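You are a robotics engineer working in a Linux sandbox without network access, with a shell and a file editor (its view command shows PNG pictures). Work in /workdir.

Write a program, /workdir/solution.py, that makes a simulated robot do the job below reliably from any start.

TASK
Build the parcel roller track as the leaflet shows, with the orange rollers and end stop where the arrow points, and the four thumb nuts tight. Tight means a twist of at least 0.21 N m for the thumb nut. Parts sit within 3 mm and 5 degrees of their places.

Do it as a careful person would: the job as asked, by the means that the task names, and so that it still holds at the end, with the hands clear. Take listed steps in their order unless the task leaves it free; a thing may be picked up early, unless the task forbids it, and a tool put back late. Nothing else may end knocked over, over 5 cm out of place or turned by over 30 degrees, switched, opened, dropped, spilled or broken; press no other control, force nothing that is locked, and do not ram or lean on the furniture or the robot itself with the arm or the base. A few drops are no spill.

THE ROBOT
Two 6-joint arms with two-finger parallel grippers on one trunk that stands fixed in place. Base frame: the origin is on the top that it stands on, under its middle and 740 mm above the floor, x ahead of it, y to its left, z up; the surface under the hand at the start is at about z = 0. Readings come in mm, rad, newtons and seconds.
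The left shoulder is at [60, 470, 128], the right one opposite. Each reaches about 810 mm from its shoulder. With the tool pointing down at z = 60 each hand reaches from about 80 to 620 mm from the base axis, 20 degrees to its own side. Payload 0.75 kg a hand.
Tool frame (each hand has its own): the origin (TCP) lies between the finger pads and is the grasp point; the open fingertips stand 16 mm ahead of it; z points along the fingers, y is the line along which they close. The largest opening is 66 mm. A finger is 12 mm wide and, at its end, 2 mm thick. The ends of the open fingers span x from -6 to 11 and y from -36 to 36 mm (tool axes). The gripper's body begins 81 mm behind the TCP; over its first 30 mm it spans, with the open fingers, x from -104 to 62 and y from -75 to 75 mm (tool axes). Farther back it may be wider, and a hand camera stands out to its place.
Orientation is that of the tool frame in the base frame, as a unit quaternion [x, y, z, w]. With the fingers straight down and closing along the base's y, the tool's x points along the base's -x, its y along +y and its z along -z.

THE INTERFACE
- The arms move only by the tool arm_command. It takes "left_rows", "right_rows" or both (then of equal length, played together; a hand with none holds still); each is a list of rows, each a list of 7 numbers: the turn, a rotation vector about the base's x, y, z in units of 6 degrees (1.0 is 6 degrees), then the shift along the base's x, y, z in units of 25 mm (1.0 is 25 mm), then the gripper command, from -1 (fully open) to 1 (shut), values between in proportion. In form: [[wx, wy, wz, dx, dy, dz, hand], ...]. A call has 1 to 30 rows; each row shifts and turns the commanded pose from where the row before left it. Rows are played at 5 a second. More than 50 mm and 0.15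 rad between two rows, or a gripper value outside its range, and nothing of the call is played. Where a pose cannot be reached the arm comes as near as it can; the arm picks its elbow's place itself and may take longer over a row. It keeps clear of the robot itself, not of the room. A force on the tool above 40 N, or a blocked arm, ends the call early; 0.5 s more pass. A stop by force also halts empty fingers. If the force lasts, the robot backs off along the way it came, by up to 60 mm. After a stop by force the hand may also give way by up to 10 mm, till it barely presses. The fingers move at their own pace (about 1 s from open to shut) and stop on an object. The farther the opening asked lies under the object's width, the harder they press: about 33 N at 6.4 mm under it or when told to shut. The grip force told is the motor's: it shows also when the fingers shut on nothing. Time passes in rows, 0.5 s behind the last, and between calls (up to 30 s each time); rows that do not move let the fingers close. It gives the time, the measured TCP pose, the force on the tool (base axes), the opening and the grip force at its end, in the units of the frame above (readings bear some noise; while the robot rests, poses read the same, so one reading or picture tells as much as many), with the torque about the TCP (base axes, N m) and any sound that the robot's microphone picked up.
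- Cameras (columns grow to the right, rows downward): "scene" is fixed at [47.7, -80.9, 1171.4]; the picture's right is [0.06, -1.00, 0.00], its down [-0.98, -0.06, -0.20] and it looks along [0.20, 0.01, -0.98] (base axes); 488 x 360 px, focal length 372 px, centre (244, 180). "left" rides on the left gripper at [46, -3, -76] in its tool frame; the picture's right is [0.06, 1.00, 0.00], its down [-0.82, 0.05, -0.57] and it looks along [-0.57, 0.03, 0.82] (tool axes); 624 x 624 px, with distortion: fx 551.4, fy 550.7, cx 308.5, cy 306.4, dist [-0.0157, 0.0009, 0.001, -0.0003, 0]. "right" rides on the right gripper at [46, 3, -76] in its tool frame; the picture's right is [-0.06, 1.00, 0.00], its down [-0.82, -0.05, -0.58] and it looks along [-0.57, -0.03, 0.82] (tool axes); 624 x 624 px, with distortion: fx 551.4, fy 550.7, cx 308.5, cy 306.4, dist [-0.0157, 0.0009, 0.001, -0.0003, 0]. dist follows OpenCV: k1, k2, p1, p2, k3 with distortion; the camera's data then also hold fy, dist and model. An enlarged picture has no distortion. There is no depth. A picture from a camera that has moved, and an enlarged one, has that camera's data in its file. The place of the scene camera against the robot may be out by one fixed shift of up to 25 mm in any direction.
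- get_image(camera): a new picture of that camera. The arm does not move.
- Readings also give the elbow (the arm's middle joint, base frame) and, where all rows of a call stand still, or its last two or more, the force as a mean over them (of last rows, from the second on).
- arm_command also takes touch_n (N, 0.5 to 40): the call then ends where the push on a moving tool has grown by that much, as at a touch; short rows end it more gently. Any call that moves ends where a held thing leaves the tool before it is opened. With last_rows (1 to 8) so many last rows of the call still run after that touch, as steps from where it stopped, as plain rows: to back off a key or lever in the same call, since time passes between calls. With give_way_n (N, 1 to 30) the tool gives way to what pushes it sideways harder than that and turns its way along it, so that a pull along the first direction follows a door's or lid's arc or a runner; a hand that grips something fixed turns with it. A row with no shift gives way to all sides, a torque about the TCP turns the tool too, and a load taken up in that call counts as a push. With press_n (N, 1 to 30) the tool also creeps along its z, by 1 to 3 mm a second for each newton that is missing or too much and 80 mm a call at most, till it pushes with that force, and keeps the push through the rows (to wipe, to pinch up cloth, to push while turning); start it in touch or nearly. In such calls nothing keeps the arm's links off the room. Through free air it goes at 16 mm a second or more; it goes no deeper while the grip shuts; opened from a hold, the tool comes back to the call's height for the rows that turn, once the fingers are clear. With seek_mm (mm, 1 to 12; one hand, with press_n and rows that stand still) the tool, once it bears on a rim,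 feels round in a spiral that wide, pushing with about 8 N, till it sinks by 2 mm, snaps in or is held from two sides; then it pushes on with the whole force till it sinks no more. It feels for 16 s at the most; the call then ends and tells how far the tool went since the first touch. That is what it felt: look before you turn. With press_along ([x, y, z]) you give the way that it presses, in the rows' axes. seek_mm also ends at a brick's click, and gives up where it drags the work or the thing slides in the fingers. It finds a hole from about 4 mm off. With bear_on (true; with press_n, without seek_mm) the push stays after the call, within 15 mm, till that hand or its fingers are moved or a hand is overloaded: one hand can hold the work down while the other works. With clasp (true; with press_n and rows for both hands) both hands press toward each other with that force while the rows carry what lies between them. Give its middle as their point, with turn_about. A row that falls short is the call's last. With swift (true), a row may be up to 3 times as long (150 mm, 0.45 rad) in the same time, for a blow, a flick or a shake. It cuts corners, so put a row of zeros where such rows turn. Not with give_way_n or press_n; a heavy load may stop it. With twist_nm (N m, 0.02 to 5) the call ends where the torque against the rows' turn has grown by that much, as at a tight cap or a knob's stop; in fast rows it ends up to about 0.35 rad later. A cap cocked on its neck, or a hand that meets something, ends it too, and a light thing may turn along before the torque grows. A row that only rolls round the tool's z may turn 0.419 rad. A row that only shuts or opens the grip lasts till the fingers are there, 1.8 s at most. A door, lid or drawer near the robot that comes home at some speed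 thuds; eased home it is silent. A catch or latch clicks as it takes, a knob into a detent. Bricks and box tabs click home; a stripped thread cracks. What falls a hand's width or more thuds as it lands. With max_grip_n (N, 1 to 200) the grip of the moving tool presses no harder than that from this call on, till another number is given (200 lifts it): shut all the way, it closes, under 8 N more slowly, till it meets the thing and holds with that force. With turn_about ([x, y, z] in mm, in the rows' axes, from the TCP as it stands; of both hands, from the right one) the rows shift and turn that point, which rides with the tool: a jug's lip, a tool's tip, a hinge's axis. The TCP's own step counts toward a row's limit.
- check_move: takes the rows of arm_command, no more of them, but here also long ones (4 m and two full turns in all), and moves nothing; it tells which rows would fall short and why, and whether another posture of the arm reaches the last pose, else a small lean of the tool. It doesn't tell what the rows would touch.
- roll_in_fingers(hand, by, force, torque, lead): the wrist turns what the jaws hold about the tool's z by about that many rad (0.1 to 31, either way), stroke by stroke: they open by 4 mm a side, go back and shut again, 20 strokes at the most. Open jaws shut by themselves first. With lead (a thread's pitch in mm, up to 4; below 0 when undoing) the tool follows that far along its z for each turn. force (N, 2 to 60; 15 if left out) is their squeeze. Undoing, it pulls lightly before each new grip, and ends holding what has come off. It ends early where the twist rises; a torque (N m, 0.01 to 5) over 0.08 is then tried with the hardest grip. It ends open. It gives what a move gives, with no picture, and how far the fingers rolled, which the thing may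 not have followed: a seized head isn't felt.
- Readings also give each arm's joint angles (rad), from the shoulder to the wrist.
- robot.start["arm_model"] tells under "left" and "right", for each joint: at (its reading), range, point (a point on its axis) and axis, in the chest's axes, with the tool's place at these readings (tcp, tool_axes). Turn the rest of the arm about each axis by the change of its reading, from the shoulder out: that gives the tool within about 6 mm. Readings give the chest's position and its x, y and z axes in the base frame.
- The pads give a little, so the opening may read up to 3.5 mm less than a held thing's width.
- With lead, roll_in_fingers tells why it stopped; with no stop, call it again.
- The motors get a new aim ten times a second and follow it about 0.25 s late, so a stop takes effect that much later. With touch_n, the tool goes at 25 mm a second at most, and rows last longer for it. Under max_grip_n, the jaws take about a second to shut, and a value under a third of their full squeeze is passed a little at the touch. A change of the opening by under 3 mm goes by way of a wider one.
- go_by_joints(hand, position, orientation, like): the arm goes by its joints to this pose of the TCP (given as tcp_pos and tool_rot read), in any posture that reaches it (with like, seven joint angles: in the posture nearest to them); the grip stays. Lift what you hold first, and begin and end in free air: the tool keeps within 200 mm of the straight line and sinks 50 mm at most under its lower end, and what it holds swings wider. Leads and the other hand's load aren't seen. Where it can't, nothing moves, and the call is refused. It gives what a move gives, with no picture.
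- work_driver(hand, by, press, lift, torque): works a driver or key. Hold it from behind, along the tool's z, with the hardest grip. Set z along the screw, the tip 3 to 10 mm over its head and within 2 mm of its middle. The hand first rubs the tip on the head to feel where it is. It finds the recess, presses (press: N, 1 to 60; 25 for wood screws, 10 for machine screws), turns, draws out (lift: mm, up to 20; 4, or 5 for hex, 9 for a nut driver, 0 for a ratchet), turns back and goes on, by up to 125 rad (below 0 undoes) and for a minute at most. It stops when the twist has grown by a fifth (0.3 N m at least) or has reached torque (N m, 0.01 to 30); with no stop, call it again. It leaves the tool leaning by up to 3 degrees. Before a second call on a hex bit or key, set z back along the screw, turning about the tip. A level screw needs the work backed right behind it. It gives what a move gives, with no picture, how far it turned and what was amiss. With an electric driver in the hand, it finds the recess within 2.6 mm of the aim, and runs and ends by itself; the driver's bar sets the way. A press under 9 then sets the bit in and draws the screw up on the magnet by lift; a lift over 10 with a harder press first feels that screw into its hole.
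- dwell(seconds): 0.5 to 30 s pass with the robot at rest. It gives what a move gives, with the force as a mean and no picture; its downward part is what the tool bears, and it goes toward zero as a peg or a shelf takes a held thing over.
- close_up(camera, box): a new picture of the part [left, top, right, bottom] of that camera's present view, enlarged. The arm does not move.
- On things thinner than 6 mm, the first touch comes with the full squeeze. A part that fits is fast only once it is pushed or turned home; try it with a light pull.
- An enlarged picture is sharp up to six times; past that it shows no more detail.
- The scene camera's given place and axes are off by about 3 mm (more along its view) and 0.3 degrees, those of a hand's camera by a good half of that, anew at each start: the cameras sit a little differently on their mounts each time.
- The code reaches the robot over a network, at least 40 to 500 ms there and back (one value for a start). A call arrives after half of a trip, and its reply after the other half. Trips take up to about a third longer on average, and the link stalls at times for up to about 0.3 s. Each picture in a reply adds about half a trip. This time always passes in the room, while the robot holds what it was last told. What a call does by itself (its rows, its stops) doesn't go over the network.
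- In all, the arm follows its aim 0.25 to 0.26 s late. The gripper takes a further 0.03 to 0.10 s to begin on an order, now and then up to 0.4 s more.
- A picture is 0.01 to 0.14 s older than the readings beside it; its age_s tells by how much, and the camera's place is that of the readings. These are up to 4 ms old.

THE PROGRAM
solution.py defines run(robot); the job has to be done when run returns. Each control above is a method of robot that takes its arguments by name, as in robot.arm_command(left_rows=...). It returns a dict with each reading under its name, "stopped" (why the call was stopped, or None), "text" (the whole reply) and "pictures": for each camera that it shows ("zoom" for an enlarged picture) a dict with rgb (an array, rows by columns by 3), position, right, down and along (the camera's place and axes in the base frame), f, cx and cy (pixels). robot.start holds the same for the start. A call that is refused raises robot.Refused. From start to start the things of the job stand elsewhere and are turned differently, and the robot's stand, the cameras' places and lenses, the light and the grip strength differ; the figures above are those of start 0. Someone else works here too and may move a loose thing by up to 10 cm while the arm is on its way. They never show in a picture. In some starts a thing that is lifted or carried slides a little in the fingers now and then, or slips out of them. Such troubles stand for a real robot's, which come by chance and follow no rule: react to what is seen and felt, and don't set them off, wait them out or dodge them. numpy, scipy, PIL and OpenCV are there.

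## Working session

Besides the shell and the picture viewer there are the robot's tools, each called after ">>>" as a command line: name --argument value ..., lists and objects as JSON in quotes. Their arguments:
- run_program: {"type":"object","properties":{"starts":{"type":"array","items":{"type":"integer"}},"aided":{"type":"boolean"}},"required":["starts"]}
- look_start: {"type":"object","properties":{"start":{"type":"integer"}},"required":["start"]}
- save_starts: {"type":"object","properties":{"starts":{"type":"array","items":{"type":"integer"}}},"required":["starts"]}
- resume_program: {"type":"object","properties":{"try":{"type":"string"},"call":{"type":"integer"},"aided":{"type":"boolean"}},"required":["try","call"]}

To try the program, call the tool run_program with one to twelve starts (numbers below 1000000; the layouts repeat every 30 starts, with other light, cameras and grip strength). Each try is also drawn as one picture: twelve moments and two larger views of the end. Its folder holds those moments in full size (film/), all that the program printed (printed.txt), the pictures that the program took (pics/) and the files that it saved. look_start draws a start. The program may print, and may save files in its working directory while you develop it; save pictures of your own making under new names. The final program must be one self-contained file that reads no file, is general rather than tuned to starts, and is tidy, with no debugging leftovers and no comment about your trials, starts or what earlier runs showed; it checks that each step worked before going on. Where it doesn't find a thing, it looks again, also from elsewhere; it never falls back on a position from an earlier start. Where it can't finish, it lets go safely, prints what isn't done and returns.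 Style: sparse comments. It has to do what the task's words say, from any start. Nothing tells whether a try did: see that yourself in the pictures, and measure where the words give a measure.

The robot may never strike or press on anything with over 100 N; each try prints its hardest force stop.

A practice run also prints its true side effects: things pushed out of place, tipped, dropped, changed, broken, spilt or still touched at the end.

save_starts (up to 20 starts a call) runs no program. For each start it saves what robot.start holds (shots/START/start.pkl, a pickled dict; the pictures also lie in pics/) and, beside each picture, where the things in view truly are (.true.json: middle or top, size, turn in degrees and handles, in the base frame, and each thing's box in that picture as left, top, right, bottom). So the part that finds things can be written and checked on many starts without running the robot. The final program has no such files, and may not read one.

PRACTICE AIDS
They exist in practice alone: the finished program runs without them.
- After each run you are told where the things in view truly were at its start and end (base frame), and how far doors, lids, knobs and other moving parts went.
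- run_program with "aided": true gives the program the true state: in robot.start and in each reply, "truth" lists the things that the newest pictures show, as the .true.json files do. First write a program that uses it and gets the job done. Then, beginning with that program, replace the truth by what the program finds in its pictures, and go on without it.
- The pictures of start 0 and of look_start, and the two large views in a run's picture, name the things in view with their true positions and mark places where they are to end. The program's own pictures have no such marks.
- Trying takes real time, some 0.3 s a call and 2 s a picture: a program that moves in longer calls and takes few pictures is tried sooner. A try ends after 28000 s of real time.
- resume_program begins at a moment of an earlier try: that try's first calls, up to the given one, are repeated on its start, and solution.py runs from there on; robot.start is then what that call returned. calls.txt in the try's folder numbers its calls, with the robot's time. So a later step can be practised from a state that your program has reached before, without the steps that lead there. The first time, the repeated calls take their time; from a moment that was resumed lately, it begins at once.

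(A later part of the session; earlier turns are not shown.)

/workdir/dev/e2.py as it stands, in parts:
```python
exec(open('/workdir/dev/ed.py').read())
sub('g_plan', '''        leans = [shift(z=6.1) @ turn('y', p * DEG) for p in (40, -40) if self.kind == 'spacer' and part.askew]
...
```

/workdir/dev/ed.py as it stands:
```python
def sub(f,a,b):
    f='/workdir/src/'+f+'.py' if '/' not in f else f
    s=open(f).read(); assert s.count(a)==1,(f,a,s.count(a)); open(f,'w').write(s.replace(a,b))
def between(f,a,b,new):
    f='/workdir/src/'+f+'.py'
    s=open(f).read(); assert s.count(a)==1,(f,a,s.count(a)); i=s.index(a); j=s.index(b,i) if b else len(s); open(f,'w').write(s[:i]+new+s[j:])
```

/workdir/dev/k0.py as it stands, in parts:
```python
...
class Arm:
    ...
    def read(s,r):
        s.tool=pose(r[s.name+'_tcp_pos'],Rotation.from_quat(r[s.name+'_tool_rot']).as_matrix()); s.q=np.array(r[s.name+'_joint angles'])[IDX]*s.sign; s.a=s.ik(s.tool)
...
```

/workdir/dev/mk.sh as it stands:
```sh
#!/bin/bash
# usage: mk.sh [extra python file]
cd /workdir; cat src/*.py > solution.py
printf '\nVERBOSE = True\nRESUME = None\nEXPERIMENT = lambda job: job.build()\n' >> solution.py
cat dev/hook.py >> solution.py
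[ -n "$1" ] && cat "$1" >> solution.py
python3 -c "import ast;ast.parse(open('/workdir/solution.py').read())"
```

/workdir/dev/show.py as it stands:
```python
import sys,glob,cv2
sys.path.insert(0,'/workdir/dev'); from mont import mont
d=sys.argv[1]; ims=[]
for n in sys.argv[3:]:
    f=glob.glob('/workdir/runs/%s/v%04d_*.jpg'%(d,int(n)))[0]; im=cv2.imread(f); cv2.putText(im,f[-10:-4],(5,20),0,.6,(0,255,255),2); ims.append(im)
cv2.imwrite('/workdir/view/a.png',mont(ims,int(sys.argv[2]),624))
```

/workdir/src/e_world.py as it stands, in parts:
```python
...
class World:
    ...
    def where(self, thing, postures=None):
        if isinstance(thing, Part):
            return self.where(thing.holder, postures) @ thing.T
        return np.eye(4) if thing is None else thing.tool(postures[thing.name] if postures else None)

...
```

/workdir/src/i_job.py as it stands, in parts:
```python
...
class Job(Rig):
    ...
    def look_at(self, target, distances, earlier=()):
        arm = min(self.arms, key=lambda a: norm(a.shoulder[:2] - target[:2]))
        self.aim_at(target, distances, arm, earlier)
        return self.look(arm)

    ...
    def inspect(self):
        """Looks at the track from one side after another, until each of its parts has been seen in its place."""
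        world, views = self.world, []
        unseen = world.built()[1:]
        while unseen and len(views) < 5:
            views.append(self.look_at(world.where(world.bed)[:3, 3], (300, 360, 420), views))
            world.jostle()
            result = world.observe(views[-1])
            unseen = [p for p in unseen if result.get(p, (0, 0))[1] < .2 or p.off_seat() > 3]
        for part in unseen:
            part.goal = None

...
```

View /workdir/view/a.png

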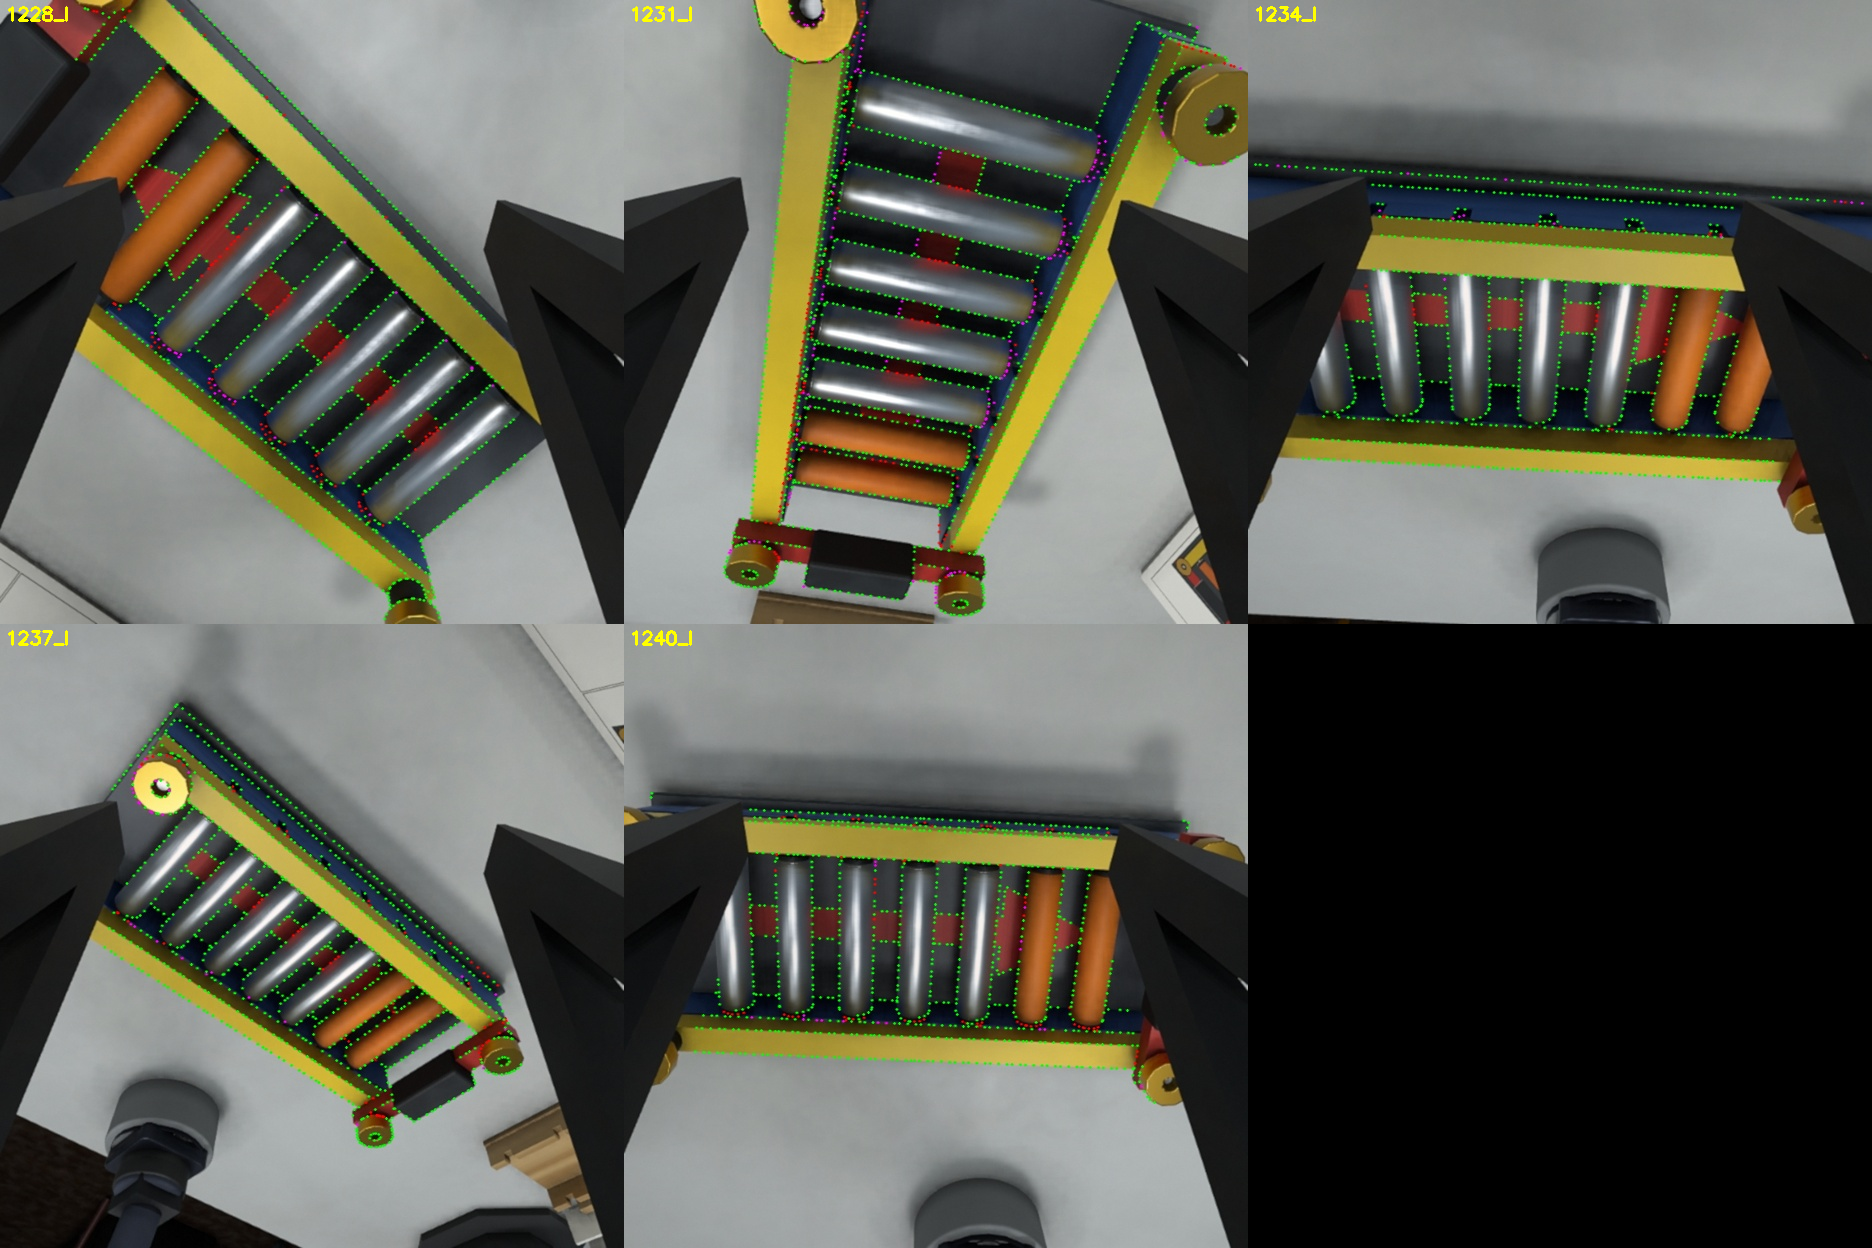

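```bash
cd /workdir && python3 - <<'E'
exec(open('/workdir/dev/ed.py').read())
sub('i_job', """        while unseen and len(views) < 5:
            views.append(self.look_at(world.where(world.bed)[:3, 3], (300, 360, 420), views))
""", """        while unseen and len(views) < 8:
            views.append(self.look_at(world.where(unseen[0] if views else world.bed)[:3, 3], (300, 360, 420), views))
""")
E
dev/mk.sh
```

```text
(no output)
```

>>> run_program --starts '[1043,1031,1086,1148,125,1004]'

```text
start 1043: the program ran to its end; ended at 2161 s after 1188 calls; force stops 0; side effects: none; picture: runs/052_start1043/film.png
truly, at the start (base frame, mm): track bed middle [191.0, 40.0, 39.0], turned -94.0 degrees; notched rail middle [381.0, 256.0, 15.0], turned 0.0 degrees; guide bar middle [427.0, 296.0, 8.0], turned 2.0 degrees; spacer middle [357.0, -108.0, 6.0], turned 82.0 degrees; notched rail middle [218.0, -203.0, 15.0], turned 1.0 degrees; guide bar middle [452.0, -267.0, 8.0], turned -6.0 degrees; spacer middle [389.0, 29.0, 6.0], turned 97.0 degrees; end stop middle [441.0, 58.0, 12.0], turned -174.0 degrees; steel roller middle [257.0, 400.0, 24.0], turned 0.0 degrees; steel roller middle [257.0, -380.0, 24.0], turned 0.0 degrees; steel roller middle [369.0, 400.0, 24.0], turned 0.0 degrees; steel roller middle [371.0, -380.0, 24.0], turned 0.0 degrees; steel roller middle [425.0, 400.0, 24.0], turned 0.0 degrees; brake roller middle [315.0, 400.0, 24.0], turned 0.0 degrees; brake roller middle [313.0, -380.0, 24.0], turned 0.0 degrees; thumb nut middle [433.0, 205.0, 8.0], turned -81.0 degrees
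truly, at the end (base frame, mm): track bed middle [191.0, 41.0, 39.0], turned -94.0 degrees; notched rail middle [251.0, 36.0, 26.0], turned -94.0 degrees; guide bar middle [251.0, 36.0, 49.0], turned -94.0 degrees; spacer middle [261.0, 177.0, 63.0], turned 39.0 degrees; notched rail middle [132.0, 45.0, 26.0], turned 86.0 degrees; guide bar middle [132.0, 46.0, 49.0], turned 86.0 degrees; spacer middle [142.0, 186.0, 63.0], turned 50.0 degrees; end stop middle [181.0, -102.0, 69.0], turned 86.0 degrees; steel roller middle [196.0, 112.0, 33.0], turned 86.0 degrees; steel roller middle [192.0, 40.0, 33.0], turned -94.0 degrees; steel roller middle [194.0, 76.0, 33.0], turned 86.0 degrees; steel roller middle [189.0, 4.0, 33.0], turned -95.0 degrees; steel roller middle [199.0, 148.0, 33.0], turned 86.0 degrees; brake roller middle [186.0, -32.0, 33.0], turned 86.0 degrees; brake roller middle [184.0, -67.0, 33.0], turned -94.0 degrees; thumb nut middle [142.0, 186.0, 76.0], turned 3.0 degrees
Done: the track is built and its nuts are tight.
END call 1188 t 2161.2 cpu 89 MB 284

start 1031: the program ran to its end; ended at 1906 s after 1206 calls; force stops 1, the hardest at 40 N; side effects: none; picture: runs/052_start1031/film.png
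truly, at the start (base frame, mm): track bed middle [295.0, -4.0, 39.0], turned -86.0 degrees; notched rail middle [377.0, 253.0, 15.0], turned 0.0 degrees; guide bar middle [368.0, 292.0, 8.0], turned 0.0 degrees; spacer middle [441.0, 156.0, 6.0], turned 119.0 degrees; notched rail middle [381.0, -215.0, 15.0], turned 0.0 degrees; guide bar middle [245.0, -262.0, 8.0], turned 175.0 degrees; spacer middle [132.0, -40.0, 6.0], turned 118.0 degrees; end stop middle [488.0, -36.0, 12.0], turned 5.0 degrees; steel roller middle [257.0, 400.0, 24.0], turned 0.0 degrees; steel roller middle [369.0, 400.0, 24.0], turned 0.0 degrees; steel roller middle [371.0, -380.0, 24.0], turned 0.0 degrees; steel roller middle [425.0, 400.0, 24.0], turned 0.0 degrees; brake roller middle [315.0, 400.0, 24.0], turned 0.0 degrees; thumb nut middle [373.0, 203.0, 8.0], turned -5.0 degrees; thumb nut middle [411.0, 62.0, 8.0], turned 90.0 degrees; thumb nut middle [427.0, -150.0, 8.0], turned 85.0 degrees
truly, at the end (base frame, mm): track bed middle [295.0, -4.0, 39.0], turned -86.0 degrees; notched rail middle [354.0, 1.0, 26.0], turned -86.0 degrees; guide bar middle [354.0, 0.0, 49.0], turned 94.0 degrees; spacer middle [345.0, 141.0, 63.0], turned 71.0 degrees; notched rail middle [234.0, -7.0, 26.0], turned 94.0 degrees; guide bar middle [235.0, -7.0, 49.0], turned -86.0 degrees; spacer middle [225.0, 133.0, 63.0], turned 92.0 degrees; end stop middle [304.0, -145.0, 69.0], turned 93.0 degrees; steel roller middle [287.0, 105.0, 33.0], turned 94.0 degrees; steel roller middle [294.0, -3.0, 33.0], turned -86.0 degrees; steel roller middle [293.0, 32.0, 33.0], turned 94.0 degrees; steel roller middle [296.0, -40.0, 33.0], turned -86.0 degrees; steel roller middle [289.0, 68.0, 33.0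], turned 94.0 degrees; brake roller middle [298.0, -76.0, 33.0], turned -86.0 degrees; brake roller middle [301.0, -111.0, 33.0], turned -86.0 degrees; thumb nut middle [345.0, 142.0, 76.0], turned 116.0 degrees
Done: the track is built and its nuts are tight.
END call 1206 t 1905.6 cpu 77 MB 297

start 1086: the program ran to its end; ended at 1692 s after 1295 calls; force stops 0; side effects: none; picture: runs/052_start1086/film.png
truly, at the start (base frame, mm): track bed middle [293.0, 2.0, 39.0], turned -88.0 degrees; notched rail middle [274.0, 224.0, 15.0], turned 4.0 degrees; guide bar middle [400.0, 302.0, 8.0], turned -2.0 degrees; spacer middle [101.0, 64.0, 6.0], turned 119.0 degrees; notched rail middle [343.0, -232.0, 15.0], turned -1.0 degrees; guide bar middle [437.0, -281.0, 8.0], turned -1.0 degrees; spacer middle [436.0, 112.0, 6.0], turned -160.0 degrees; end stop middle [491.0, 7.0, 12.0], turned -5.0 degrees; steel roller middle [257.0, 400.0, 24.0], turned 0.0 degrees; steel roller middle [257.0, -380.0, 24.0], turned 0.0 degrees; steel roller middle [369.0, 400.0, 24.0], turned 0.0 degrees; steel roller middle [371.0, -380.0, 24.0], turned 0.0 degrees; steel roller middle [425.0, 400.0, 24.0], turned 0.0 degrees; brake roller middle [315.0, 400.0, 24.0], turned 0.0 degrees; brake roller middle [313.0, -380.0, 24.0], turned 0.0 degrees; thumb nut middle [612.0, 329.0, 8.0], turned -19.0 degrees
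truly, at the end (base frame, mm): track bed middle [292.0, 2.0, 39.0], turned -88.0 degrees; notched rail middle [351.0, 5.0, 26.0], turned -88.0 degrees; guide bar middle [352.0, 5.0, 49.0], turned -87.0 degrees; spacer middle [226.0, 141.0, 63.0], turned 29.0 degrees; notched rail middle [231.0, -1.0, 26.0], turned 92.0 degrees; guide bar middle [232.0, -1.0, 49.0], turned 93.0 degrees; spacer middle [346.0, 146.0, 63.0], turned 158.0 degrees; end stop middle [298.0, -140.0, 69.0], turned -87.0 degrees; steel roller middle [286.0, 74.0, 33.0], turned 93.0 degrees; steel roller middle [289.0, 2.0, 33.0], turned -87.0 degrees; steel roller middle [285.0, 110.0, 33.0], turned 93.0 degrees; steel roller middle [291.0, -33.0, 33.0], turned -87.0 degrees; steel roller middle [288.0, 38.0, 33.0], turned 93.0 degrees; brake roller middle [292.0, -70.0, 33.0], turned -87.0 degrees; thumb nut middle [346.0, 146.0, 76.0], turned 93.0 degrees; thumb nut middle [226.0, 141.0, 76.0], turned -99.0 degrees
Done: the track is built and its nuts are tight.
END call 1295 t 1692.2 cpu 53 MB 266

start 1148: the program ran to its end; ended at 1775 s after 1190 calls; force stops 0; side effects: none; picture: runs/052_start1148/film.png
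truly, at the start (base frame, mm): track bed middle [251.0, 60.0, 39.0], turned -90.0 degrees; notched rail middle [170.0, 300.0, 15.0], turned -1.0 degrees; guide bar middle [371.0, 353.0, 8.0], turned 3.0 degrees; spacer middle [126.0, 101.0, 6.0], turned 112.0 degrees; notched rail middle [310.0, -142.0, 15.0], turned 2.0 degrees; guide bar middle [102.0, -237.0, 8.0], turned -180.0 degrees; spacer middle [125.0, 201.0, 6.0], turned -112.0 degrees; end stop middle [415.0, 148.0, 12.0], turned -175.0 degrees; steel roller middle [207.0, 450.0, 24.0], turned 0.0 degrees; steel roller middle [207.0, -330.0, 24.0], turned 0.0 degrees; steel roller middle [319.0, 450.0, 24.0], turned 0.0 degrees; steel roller middle [321.0, -330.0, 24.0], turned 0.0 degrees; steel roller middle [375.0, 450.0, 24.0], turned 0.0 degrees; brake roller middle [265.0, 450.0, 24.0], turned 0.0 degrees; brake roller middle [263.0, -330.0, 24.0], turned 0.0 degrees; thumb nut middle [436.0, -15.0, 8.0], turned 126.0 degrees
truly, at the end (base frame, mm): track bed middle [250.0, 60.0, 39.0], turned -90.0 degrees; notched rail middle [311.0, 60.0, 26.0], turned -90.0 degrees; guide bar middle [310.0, 60.0, 49.0], turned -90.0 degrees; spacer middle [190.0, 202.0, 63.0], turned 97.0 degrees; notched rail middle [190.0, 60.0, 26.0], turned 90.0 degrees; guide bar middle [190.0, 60.0, 49.0], turned -90.0 degrees; spacer middle [310.0, 202.0, 63.0], turned -157.0 degrees; end stop middle [250.0, -82.0, 69.0], turned -90.0 degrees; steel roller middle [249.0, 133.0, 33.0], turned 90.0 degrees; steel roller middle [249.0, 60.0, 33.0], turned -90.0 degrees; steel roller middle [249.0, 168.0, 33.0], turned 90.0 degrees; steel roller middle [249.0, 24.0, 33.0], turned -90.0 degrees; steel roller middle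 [249.0, 95.0, 33.0], turned 90.0 degrees; brake roller middle [249.0, -12.0, 33.0], turned 90.0 degrees; thumb nut middle [310.0, 202.0, 76.0], turned -70.0 degrees; thumb nut middle [190.0, 202.0, 76.0], turned -106.0 degrees
Done: the track is built and its nuts are tight.
END call 1190 t 1774.9 cpu 45 MB 275

start 125: the program ran to its end; ended at 1730 s after 1139 calls; force stops 0; side effects: none; picture: runs/052_start125/film.png
truly, at the start (base frame, mm): track bed middle [288.0, 44.0, 39.0], turned 94.0 degrees; notched rail middle [320.0, 243.0, 15.0], turned 179.0 degrees; guide bar middle [263.0, 295.0, 8.0], turned 177.0 degrees; spacer middle [583.0, 271.0, 6.0], turned -23.0 degrees; notched rail middle [299.0, -213.0, 15.0], turned 3.0 degrees; guide bar middle [425.0, -263.0, 8.0], turned 1.0 degrees; spacer middle [310.0, -150.0, 6.0], turned 173.0 degrees; end stop middle [478.0, 14.0, 12.0], turned 6.0 degrees; steel roller middle [257.0, 400.0, 24.0], turned 0.0 degrees; steel roller middle [257.0, -380.0, 24.0], turned 0.0 degrees; steel roller middle [369.0, 400.0, 24.0], turned 0.0 degrees; steel roller middle [371.0, -380.0, 24.0], turned 0.0 degrees; steel roller middle [425.0, 400.0, 24.0], turned 0.0 degrees; brake roller middle [315.0, 400.0, 24.0], turned 0.0 degrees; brake roller middle [313.0, -380.0, 24.0], turned 0.0 degrees; thumb nut middle [415.0, 105.0, 8.0], turned 22.0 degrees
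truly, at the end (base frame, mm): track bed middle [288.0, 44.0, 39.0], turned 94.0 degrees; notched rail middle [347.0, 49.0, 26.0], turned 93.0 degrees; guide bar middle [347.0, 48.0, 49.0], turned 94.0 degrees; spacer middle [237.0, -101.0, 63.0], turned -51.0 degrees; notched rail middle [229.0, 42.0, 26.0], turned 94.0 degrees; guide bar middle [228.0, 42.0, 49.0], turned 94.0 degrees; spacer middle [357.0, -93.0, 63.0], turned -109.0 degrees; end stop middle [278.0, 186.0, 69.0], turned 94.0 degrees; steel roller middle [291.0, 10.0, 33.0], turned 93.0 degrees; steel roller middle [293.0, -27.0, 33.0], turned -87.0 degrees; steel roller middle [287.0, 82.0, 33.0], turned 93.0 degrees; steel roller middle [295.0, -62.0, 33.0], turned -86.0 degrees; steel roller middle [289.0, 46.0, 33.0], turned 93.0 degrees; brake roller middle [282.0, 153.0, 33.0], turned 93.0 degrees; brake roller middle [285.0, 117.0, 33.0], turned 93.0 degrees; thumb nut middle [219.0, 182.0, 76.0], turned 113.0 degrees
Done: the track is built and its nuts are tight.
END call 1139 t 1729.6 cpu 50 MB 242

start 1004: the program ran to its end; ended at 1781 s after 1093 calls; force stops 0; side effects: none; picture: runs/052_start1004/film.png
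truly, at the start (base frame, mm): track bed middle [183.0, 26.0, 39.0], turned -106.0 degrees; notched rail middle [381.0, 235.0, 15.0], turned 0.0 degrees; guide bar middle [196.0, 283.0, 8.0], turned -1.0 degrees; spacer middle [330.0, -101.0, 6.0], turned 50.0 degrees; notched rail middle [399.0, -223.0, 15.0], turned 2.0 degrees; guide bar middle [280.0, -275.0, 8.0], turned -174.0 degrees; spacer middle [401.0, 186.0, 6.0], turned -19.0 degrees; end stop middle [456.0, -19.0, 12.0], turned 3.0 degrees; steel roller middle [257.0, 400.0, 24.0], turned 0.0 degrees; steel roller middle [257.0, -380.0, 24.0], turned 0.0 degrees; steel roller middle [369.0, 400.0, 24.0], turned 0.0 degrees; steel roller middle [371.0, -380.0, 24.0], turned 0.0 degrees; steel roller middle [425.0, 400.0, 24.0], turned 0.0 degrees; brake roller middle [315.0, 400.0, 24.0], turned 0.0 degrees; brake roller middle [313.0, -380.0, 24.0], turned 0.0 degrees; thumb nut middle [458.0, 194.0, 8.0], turned 80.0 degrees
truly, at the end (base frame, mm): track bed middle [182.0, 26.0, 39.0], turned -106.0 degrees; notched rail middle [125.0, 42.0, 26.0], turned -106.0 degrees; guide bar middle [125.0, 42.0, 49.0], turned -106.0 degrees; spacer middle [279.0, 147.0, 63.0], turned 5.0 degrees; notched rail middle [239.0, 10.0, 26.0], turned 74.0 degrees; guide bar middle [240.0, 11.0, 49.0], turned -105.0 degrees; spacer middle [163.0, 179.0, 63.0], turned -95.0 degrees; end stop middle [144.0, -111.0, 69.0], turned -106.0 degrees; steel roller middle [192.0, 61.0, 33.0], turned 75.0 degrees; steel roller middle [181.0, 27.0, 33.0], turned 75.0 degrees; steel roller middle [212.0, 130.0, 33.0], turned 74.0 degrees; steel roller middle [173.0, -9.0, 33.0], turned -106.0 degrees; steel roller middle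 [202.0, 96.0, 33.0], turned 75.0 degrees; brake roller middle [164.0, -44.0, 33.0], turned 74.0 degrees; brake roller middle [153.0, -79.0, 33.0], turned -106.0 degrees; thumb nut middle [163.0, 179.0, 76.0], turned 141.0 degrees
Done: the track is built and its nuts are tight.
END call 1093 t 1781.2 cpu 42 MB 287
```

```bash
cd /workdir && cp -r src src_052 && cat dev/b.sh && dev/b.sh 052; grep -n -B25 -A12 "force" runs/052_start1031/log.txt | grep -v "^--" | cut -c1-220 | head -90
```

```text
#!/bin/bash
# usage: b.sh NNN -> troubles in each start
for d in /workdir/runs/$1_*; do echo "## $(basename $d) $(grep -E '^==' $d/log.txt | tail -1)"; grep -nE "^(Try|   \[|\S*Error|\S*Trouble|Not|Giv|While)|relay|handover" $d/log.txt | grep -v "torque grew" | cut -c1-${2:-130} | awk '{k=$0; sub(/^[0-9]+:/,"",k); if (k!=last) print; last=k}' | head -${3:-14}; done
## 052_start1004 == nut call 947 t 1537 lost []
667:  pick nut at [406.  19.   0.] cost 15.0: right x-4 face0 tilt20 relay(320,-90)
## 052_start1031 == nut call 1089 t 1698 lost []
315:Trying again: the notched rail is not to be seen in the fingers
316:   [219] arm_command stopped=stopped in row 1 (right hand): the held thing left the tool | 
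317:Trying again: the left arm stopped in row 1 (right hand): the held thing left the tool; the commanded pose is now the measured
343:  pick rail at [ 385. -233.    9.] cost 34.0: right x92 face-90 tilt45 handover(320) > left x1 face0 tilt0 goal [  0. -60.  11
793:   [805] arm_command stopped=stopped in row 3 (right hand): the force on the tool passed its limit at 40 N (the readings are f
## 052_start1043 == nut call 1083 t 1940 lost []
319:Trying again: the notched rail is not where it was
635:  pick stop at [447.  60.  -0.] cost 12.6: left x0 face0 tilt10 relay(320,0)
925:  pick nut at [500. -81.  -0.] cost 13.3: right x-4 face0 tilt20 relay(335,60)
## 052_start1086 == nut call 1183 t 1503 lost []
390:   [478] arm_command stopped=stopped in row 12 (right hand): the held thing left the tool | 
391:Trying again: the right arm stopped in row 12 (right hand): the held thing left the tool; the commanded pose is now the measur
630:Trying again: the thumb nut is not where it was
666:Trying again: the thumb nut is not to be found
672:  pick nut at [ 425. -170.   15.] cost 49.7: right x6 face180 tilt60 handover(320) > left x0 face0 tilt0 goal [-142.  -60.   6
676:Trying again: the thumb nut has to be taken another way
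839:  pick nut at [614. 328.   0.] cost 12.9: left x-2 face0 tilt10 relay(140,120)
## 052_start1148 == nut call 1069 t 1554 lost []
679:  pick nut at [384.  -3.  -0.] cost 13.5: right x-2 face0 tilt10 relay(380,-120)
751:  pick nut at [441. -18.  -0.] cost 13.2: right x-4 face0 tilt20 relay(125,120)
## 052_start125 == nut call 1005 t 1499 lost []
486:Trying again: the spacer is not where it was
768-   v773 r sh0.80 bed(293.1 -1.7 -86.03) spacer 28:0.84 slid[ 0.65  0.06  0.8  -0.05 -2.28 -0.14] sd[0.22 0.17 0.23 0.36 0.57 0.13] low:
769-   v774 l sh0.68 bed(293.1 -1.7 -86.03) spacer 35:0.95 slid[ 0.65  0.06  0.8  -0.05 -2.28 -0.14] sd[0.22 0.17 0.23 0.36 0.57 0.13] low:bed0.36
770-      g775 z74.8 e[ 0.29 -0.13 -0.02] r[-0.15 -0.1  -0.07] f[1. 0. 4.]
771-      rise777 z113.9 f[ 0. -1. -2.]
772-   v779 l sh0.74 bed(293.0 -1.5 -86.02) spacer 48:0.79 off[ 0.47 -0.18  0.07  0.05  0.37  0.  ] low:rai0.37 ora0.24 ste0.39
773-== nut call 779 t 1156 lost []
774-  pick nut at [ 426. -147.   -0.] cost 4.8: right x0 face0 tilt0 goal [142.  60.  69.]
775-      g781 z76.0 e[-0.12 -0.8  -1.43] r[-0.09  0.02 -0.17] f[3. 2. 1.]
776-   v782 r sh0.57 bed(293.0 -1.5 -86.03) nut 45:0.94 low:
777-      g784 z39.0 e[ 1.29  0.2  -2.  ] r[ 0.03 -0.08  0.16] f[0. 0. 2.]
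778-   v785 r sh0.65 bed(293.0 -1.5 -86.02) nut 61:0.79 low:
779-      g786 z25.0 e[-1.15  0.75 -0.35] r[-0.08 -0.02  0.15] f[0. 1. 1.]
780-      g787 z19.0 e[-0.81  0.29 -0.24] r[-0.05 -0.04  0.17] f[2. 0. 1.]
781-      g788 z19.0 e[-0.78 -0.69 -1.74] r[-0.33  0.19 -0.09] f[-2. -2.  1.]
782-      g789 z19.0 e[ 0.98 -0.5  -0.15] r[-0.05 -0.13 -0.13] f[ 2.  3. -1.]
783-      g790 z19.0 e[ 0.35 -1.02  0.07] r[-0.15 -0.05  0.2 ] f[ 3.  2. -2.]
784-   width 26.90
785-      rise792 z80.6 f[ 1.  0. -3.]
786-   v793 r sh0.41 bed(293.0 -1.5 -86.02) nut 75:0.78 slid[ 0.39  0.7  -0.06  0.14 -0.22 -0.26] sd[0.5  0.39 0.73 0.35 0.43 0.15] low:sto0.02
787-      g797 z113.4 e[ 0.22 -0.06 -1.51] r[ 0.04 -0.33  0.19] f[1. 0. 2.]
788-      g800 z106.4 e[-0.37  0.02 -0.99] r[ 0.17 -0.15 -0.03] f[1. 0. 1.]
789-   v801 l sh0.76 bed(293.1 -2.1 -86.02) nut 65:0.61 slid[ 0.23  0.62 -0.21  0.14 -0.26 -0.26] sd[0.31 0.29 0.26 0.35 0.47 0.16] low:
790-   v802 r sh0.71 bed(293.1 -2.1 -86.02) nut 74:0.48 slid[ 0.23  0.62 -0.21  0.14 -0.26 -0.26] sd[0.31 0.29 0.26 0.35 0.47 0.16] low:bar0.45 nut0.48
791-      g803 z103.0 e[ 0.15 -0.09  1.85] r[ 0.14 -0.09  0.11] f[-1. -1.  1.]
792-      g804 z100.0 e[ 0.23 -0.46 -1.18] r[ 0.   -0.15 -0.43] f[0. 0. 1.]
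793:   [805] arm_command stopped=stopped in row 3 (right hand): the force on the tool passed its limit at 40 N (the readings are from after the stop) | 
794-   pressed z 76.5 tool 0.31 1.17 watcher 0.89 -0.81
795-   thread True z 77.1 [-0.9  0.  -3.7]
796-      g810 z113.3 e[ 0.74 -0.47 -1.11] r[-0.32  0.36 -0.14] f[-1. -0. -3.]
797-      g812 z108.3 e[-0.12 -0.98 -0.66] r[-0.18  0.37 -0.27] f[0. 0. 2.]
798-      g813 z95.3 e[ 0.58 -0.48 -1.02] r[-0.09  0.2  -0.11] f[1. 1. 1.]
799-      g814 z95.3 e[ 0.38 -0.77 -1.27] r[ 0.02 -0.21  0.05] f[4. 3. 0.]
800-      g815 z95.3 e[ 0.46  0.68 -0.85] r[ 0.1   0.11 -0.49] f[-3. -4. -0.]
801-      g816 z95.3 e[ 0.08  0.32 -0.75] r[ 0.03  0.17 -0.29] f[ 3.  4. -1.]
802-      g820 z112.2 e[ 0.13 -1.36  0.25] r[-0.11 -0.17 -0.07] f[-0. -1. -2.]
803-      g822 z107.2 e[ 0.96 -0.61 -1.08] r[ 0.25  0.08 -0.09] f[0. 0. 2.]
804-      g823 z94.2 e[0.02 0.04 0.15] r[ 0.17 -0.03 -0.16] f[2. 0. 2.]
805-      g827 z111.1 e[ 0.43  0.02 -0.69] r[-0.39  0.07 -0.29] f[ 0.  0. -3.]
```

View /workdir/runs/052_start1031/film.png

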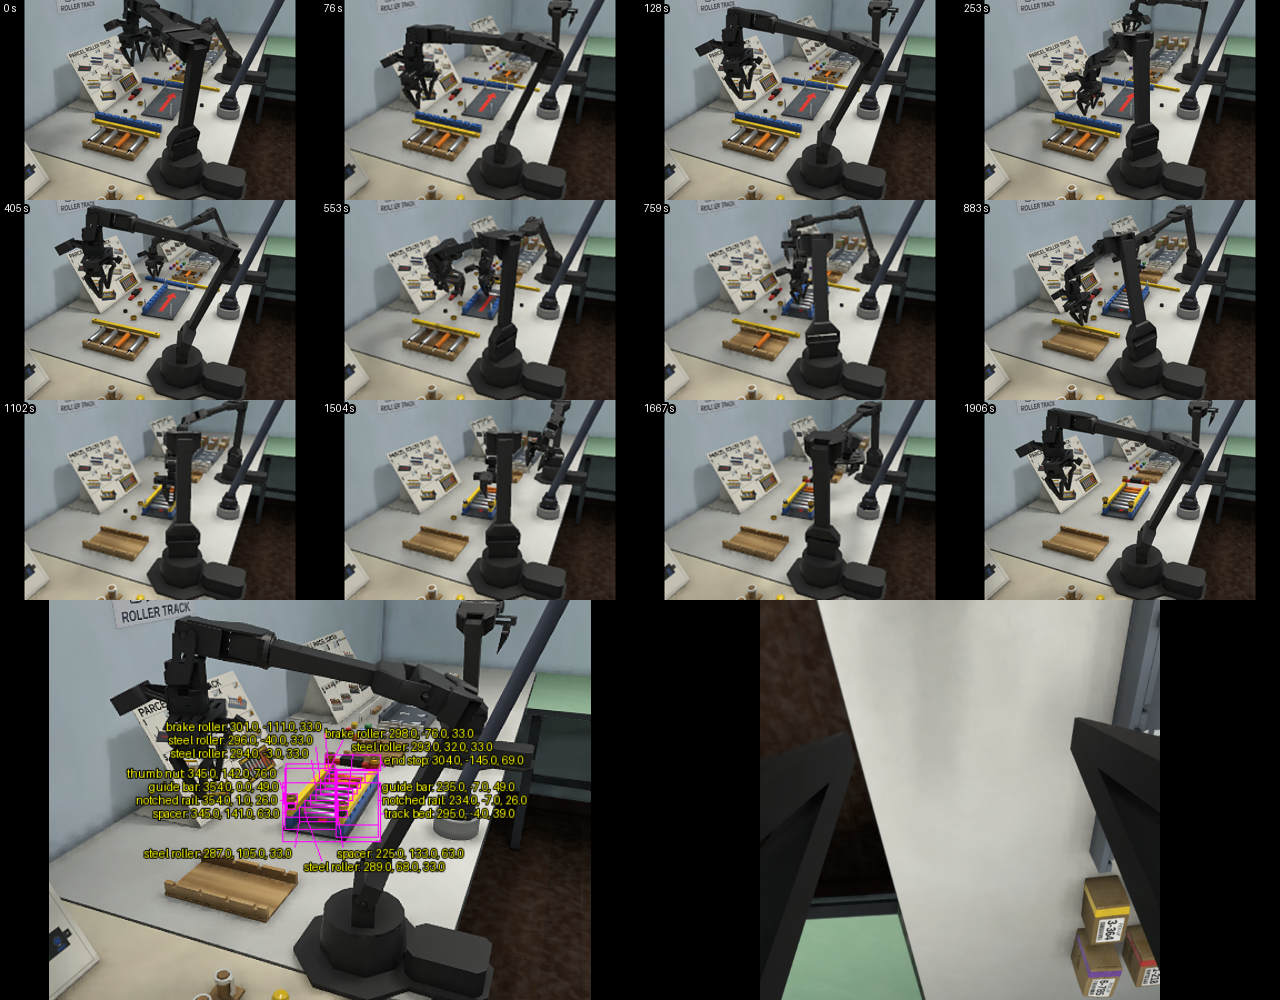

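```bash
cd /workdir && ls runs/052_start1086 | grep -v "^v\|^state"; tail -5 runs/052_start1086/calls.txt | cut -c1-400; grep -il "crack" runs/0[3-5]*/calls.txt runs/0[3-5]*/log.txt | head; grep -h "tighten" runs/052_*/log.txt; sed -n 622,700p runs/052_start1086/log.txt | cut -c1-200
```

```text
calls.txt
film
film.png
log.txt
moves.pkl
pics
printed.txt
snap
solution.py
1291 1680.9 s arm_command
1292 1681.0 s get_image
1293 1684.5 s arm_command
1294 1691.1 s arm_command
1295 1692.2 s arm_command
   tighten True twist 0.41 room 5.6 h 68.6
   tighten True twist 0.37 room 5.6 h 68.6
   tighten True twist 0.41 room 5.6 h 68.6
   tighten True twist 0.39 room 3.0 h 68.9
   tighten True twist 0.38 room 5.6 h 68.7
   tighten True twist 0.36 room 5.6 h 68.7
   tighten True twist 0.38 room 5.6 h 68.8
   tighten True twist 0.38 room 5.6 h 68.8
   tighten True twist 0.37 room 5.6 h 68.8
   tighten True twist 0.39 room 5.6 h 68.8
   tighten True twist 0.37 room 5.6 h 68.7
   tighten True twist 0.37 room 5.6 h 68.6
   tighten True twist 0.43 room 5.6 h 68.7
   tighten False twist 0.10 room 5.6 h 68.8
   tighten True twist 0.37 room 5.6 h 68.6
   tighten False twist 0.01 room 5.6 h 68.6
   tighten True twist 0.39 room 5.6 h 68.6
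   tighten True twist 0.39 room 5.6 h 68.6
   tighten True twist 0.40 room 5.6 h 68.8
   tighten True twist 0.38 room 5.6 h 68.6
   tighten True twist 0.38 room 5.6 h 68.7
   tighten True twist 0.29 room 5.6 h 68.6
   tighten True twist 0.37 room 5.6 h 68.7
   tighten True twist 0.41 room 5.6 h 68.8
   tighten True twist 0.38 room 5.6 h 68.7
   tighten True twist 0.37 room 5.6 h 68.6
   tighten True twist 0.43 room 5.6 h 68.7
      rise785 z117.2 f[-0. -0. -2.]
   v787 r sh0.62 bed(291.9 2.7 -88.19) nut 55:0.84 off[-0.05  0.02 -0.09  0.   -0.15 -0.  ] low:rai0.02
== nut call 787 t 952 lost []
  pick nut at [ 421. -163.   -0.] cost 4.7: right x0 face0 tilt0 goal [142.  60.  69.]
      g789 z76.0 e[-0.01 -0.48 -0.1 ] r[ 0.   -0.03  0.33] f[1. 0. 2.]
   v790 r sh0.62 bed(292.0 2.7 -88.17) nut 46:0.11 low:nut0.11
   acquire nut False [ 421. -163.   -0.]
Trying again: the thumb nut is not where it was
      rise792 z89.9 f[ 0.  0. -3.]
      rise793 z104.2 f[ 0.  0. -2.]
      rise794 z117.7 f[ 0.  0. -2.]
      rise795 z134.5 f[ 0. -0. -2.]
== nut call 796 t 964 lost ['nut']
   v799 r sh0.71 bed(291.9 2.6 -88.18)  low:
   v802 r sh0.77 bed(292.0 2.7 -88.22)  low:
   v815 s sh0.83 bed(292.0 2.7 -88.22)  low:
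   acquire nut False [ 421. -163.   -0.]
   acquire nut False [ 421. -163.   -0.]
   v818 r sh0.65 bed(291.9 2.7 -88.21)  low:rai0.50 ora0.49
   v821 r sh0.64 bed(291.9 2.7 -88.21)  low:rai0.38 rai0.36 ste0.08
   v824 r sh0.00 bed(291.9 2.7 -88.21)  low:
   v827 r sh0.00 bed(291.9 2.7 -88.21)  low:
   v830 l sh0.75 bed(291.9 2.8 -88.21)  low:
   v833 r sh0.69 bed(292.0 2.8 -88.21)  low:bed0.44
   v836 l sh0.00 bed(292.0 2.8 -88.21)  low:
   acquire nut False [ 421. -163.   -0.]
   v839 l sh0.76 bed(291.9 2.8 -88.20)  low:
   v842 l sh0.00 bed(291.9 2.8 -88.20)  low:
   v845 l sh0.53 bed(291.9 2.8 -88.20)  low:
   v848 r sh0.00 bed(291.9 2.8 -88.20)  low:
   v851 l sh0.28 bed(291.9 2.8 -88.19)  low:spa0.14
   v854 l sh0.62 bed(291.9 2.8 -88.19)  low:
   v857 l sh0.55 bed(291.9 2.8 -88.19)  low:
   v860 r sh0.58 bed(291.8 2.8 -88.19)  low:ora0.48 ora0.34
   v863 l sh0.63 bed(291.9 2.8 -88.20)  low:bed0.25 rai0.44
   v866 l sh0.75 bed(292.0 2.6 -88.22)  low:rai0.31 ora0.46 ste0.44 ste0.26
   acquire nut False [ 421. -163.   -0.]
   acquire nut False [ 421. -163.   -0.]
   acquire nut False [ 421. -163.   -0.]
   v869 l sh0.80 bed(292.1 2.6 -88.22)  low:ste0.36
   v872 r sh0.00 bed(292.1 2.6 -88.22)  low:
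   v875 l sh0.61 bed(292.1 2.6 -88.22)  low:rai0.13 ste0.34 ste0.46
   v878 r sh0.20 bed(292.1 2.6 -88.22)  low:bed0.15 rai0.49
Trying again: the thumb nut is not to be found
== nut call 880 t 1072 lost ['nut']
   v883 r sh0.64 bed(292.1 2.6 -88.23)  low:bed0.34 rai0.48
   acquire nut True [ 424. -170.   15.]
   v886 r sh0.62 bed(292.1 2.6 -88.22) nut 31:0.66 low:bed0.39 rai0.36
   acquire nut False [ 425. -170.   15.]
  pick nut at [ 425. -170.   15.] cost 49.7: right x6 face180 tilt60 handover(320) > left x0 face0 tilt0 goal [-142.  -60.   69.]
      g888 z69.8 e[-1.58  0.39 -0.82] r[0.03 0.17 0.17] f[-1. -1.  2.]
   v889 r sh0.56 bed(292.1 2.6 -88.22) nut 66:0.21 low:bed0.33 nut0.21
   acquire nut True [ 425. -170.    0.]
Trying again: the thumb nut has to be taken another way
      rise891 z83.6 f[-0.  0. -2.]
      rise892 z97.5 f[ 0.  0. -2.]
      rise893 z110.3 f[ 0.  0. -3.]
      rise894 z125.4 f[ 1.  0. -2.]
== nut call 895 t 1093 lost []
  pick nut at [ 425. -170.    0.] cost 4.5: right x0 face0 tilt0 goal [142.  60.  69.]
      g897 z76.0 e[0.21 0.74 0.28] r[ 0.01 -0.24  0.08] f[0. 0. 2.]
   v898 r sh0.63 bed(292.1 2.6 -88.22) nut 48:0.98 low:
   acquire nut False [ 425. -169.   -0.]
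      g900 z39.0 e[0.46 0.17 0.09] r[-0.1  -0.09  0.23] f[ 1. -0.  1.]
   v901 r sh0.58 bed(292.1 2.6 -88.22) nut 61:0.86 low:
   acquire nut False [ 425. -169.   -0.]
      g902 z25.0 e[ 0.31 -0.   -0.31] r[-0.14  0.05 -0.08] f[0. 1. 2.]
      g903 z19.0 e[-0.12 -0.06  0.3 ] r[-0.15  0.12 -0.01] f[0. 0. 2.]
   width 25.40
      rise905 z24.5 f[-0. -0. -2.]
      rise906 z31.3 f[ 0.  0. -4.]
      rise907 z38.6 f[ 0.  1. -3.]
      rise908 z45.2 f[ 1.  1. -2.]
      rise909 z52.4 f[ 1.  1. -3.]
      rise910 z59.0 f[ 1.  0. -3.]
      rise911 z65.7 f[ 2.  1. -4.]
      rise912 z72.7 f[ 1.  1. -2.]
      rise913 z80.7 f[ 1.  1. -3.]
```

```bash
cd /workdir && python3 dev/show.py 052_start1086 3 790 799 802 883 886 889; grep -n "nut" runs/052_start1086/log.txt | head -20 | cut -c1-200
```

```text
15:   acquire nut False [0. 0. 0.]
16:   acquire nut False [0. 0. 0.]
17:   acquire nut True [614. 329.  -0.]
22:   acquire nut True [ 427. -164.   -0.]
23:   acquire nut True [426. -84.  -0.]
24:   acquire nut False [0. 0. 0.]
25:   acquire nut False [0. 0. 0.]
27:   acquire nut True [486. 170.  -0.]
38:   v59 r sh0.78 bed(292.3 2.7 -88.11)  low:nut0.03
52:   v59 r sh0.72 bed(292.3 2.4 -88.20)  low:ora0.17 nut0.02
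399:   v498 r sh0.44 bed(292.1 2.6 -88.12)  low:bed0.42 rai0.37 ora0.40 nut0.01
404:   v501 r sh0.64 bed(292.1 2.5 -88.11)  low:rai0.27 ora0.29 nut0.04
409:   v504 r sh0.67 bed(292.1 2.4 -88.12)  low:ste0.47 nut0.03
418:   v507 r sh0.74 bed(292.1 2.6 -88.12) bar 154:1.00 low:bed0.47 nut0.02
421:   v511 r sh0.78 bed(292.1 2.6 -88.12) bar 173:0.99 low:nut0.05
444:   v537 l sh0.73 bed(292.0 2.7 -88.09) bar 132:1.00 slid[-0.16 -0.95 -0.23  0.12  0.07  0.05] sd[0.74 0.24 0.3  0.32 0.12 0.1 ] low:ora0.48 ste0.39 ste0.26 ste0.46 nut0.03
452:   v545 l sh0.72 bed(292.0 2.8 -88.08) bar 125:0.85 slid[-0.15 -0.94 -0.25  0.16  0.09  0.05] sd[0.64 0.22 0.28 0.3  0.12 0.1 ] low:ste0.27 ste0.37 nut0.03
456:   v549 l sh0.72 bed(292.0 2.8 -88.12) bar 114:0.91 slid[-0.11 -0.92 -0.15  0.19  0.13  0.06] sd[0.66 0.19 0.3  0.29 0.13 0.07] low:ora0.38 ora0.44 ste0.39 ste0.39 nut0.04
464:   v557 l sh0.70 bed(292.0 2.6 -88.12) bar 108:0.90 slid[-0.06 -0.94 -0.44  0.17  0.29  0.04] sd[0.71 0.19 0.32 0.29 0.13 0.06] low:rai0.27 ora0.39 ora0.44 ste0.33 ste0.31 nut0.04
472:   v569 r sh0.67 bed(292.0 2.5 -88.08) stop 88:0.91 low:nut0.03
```

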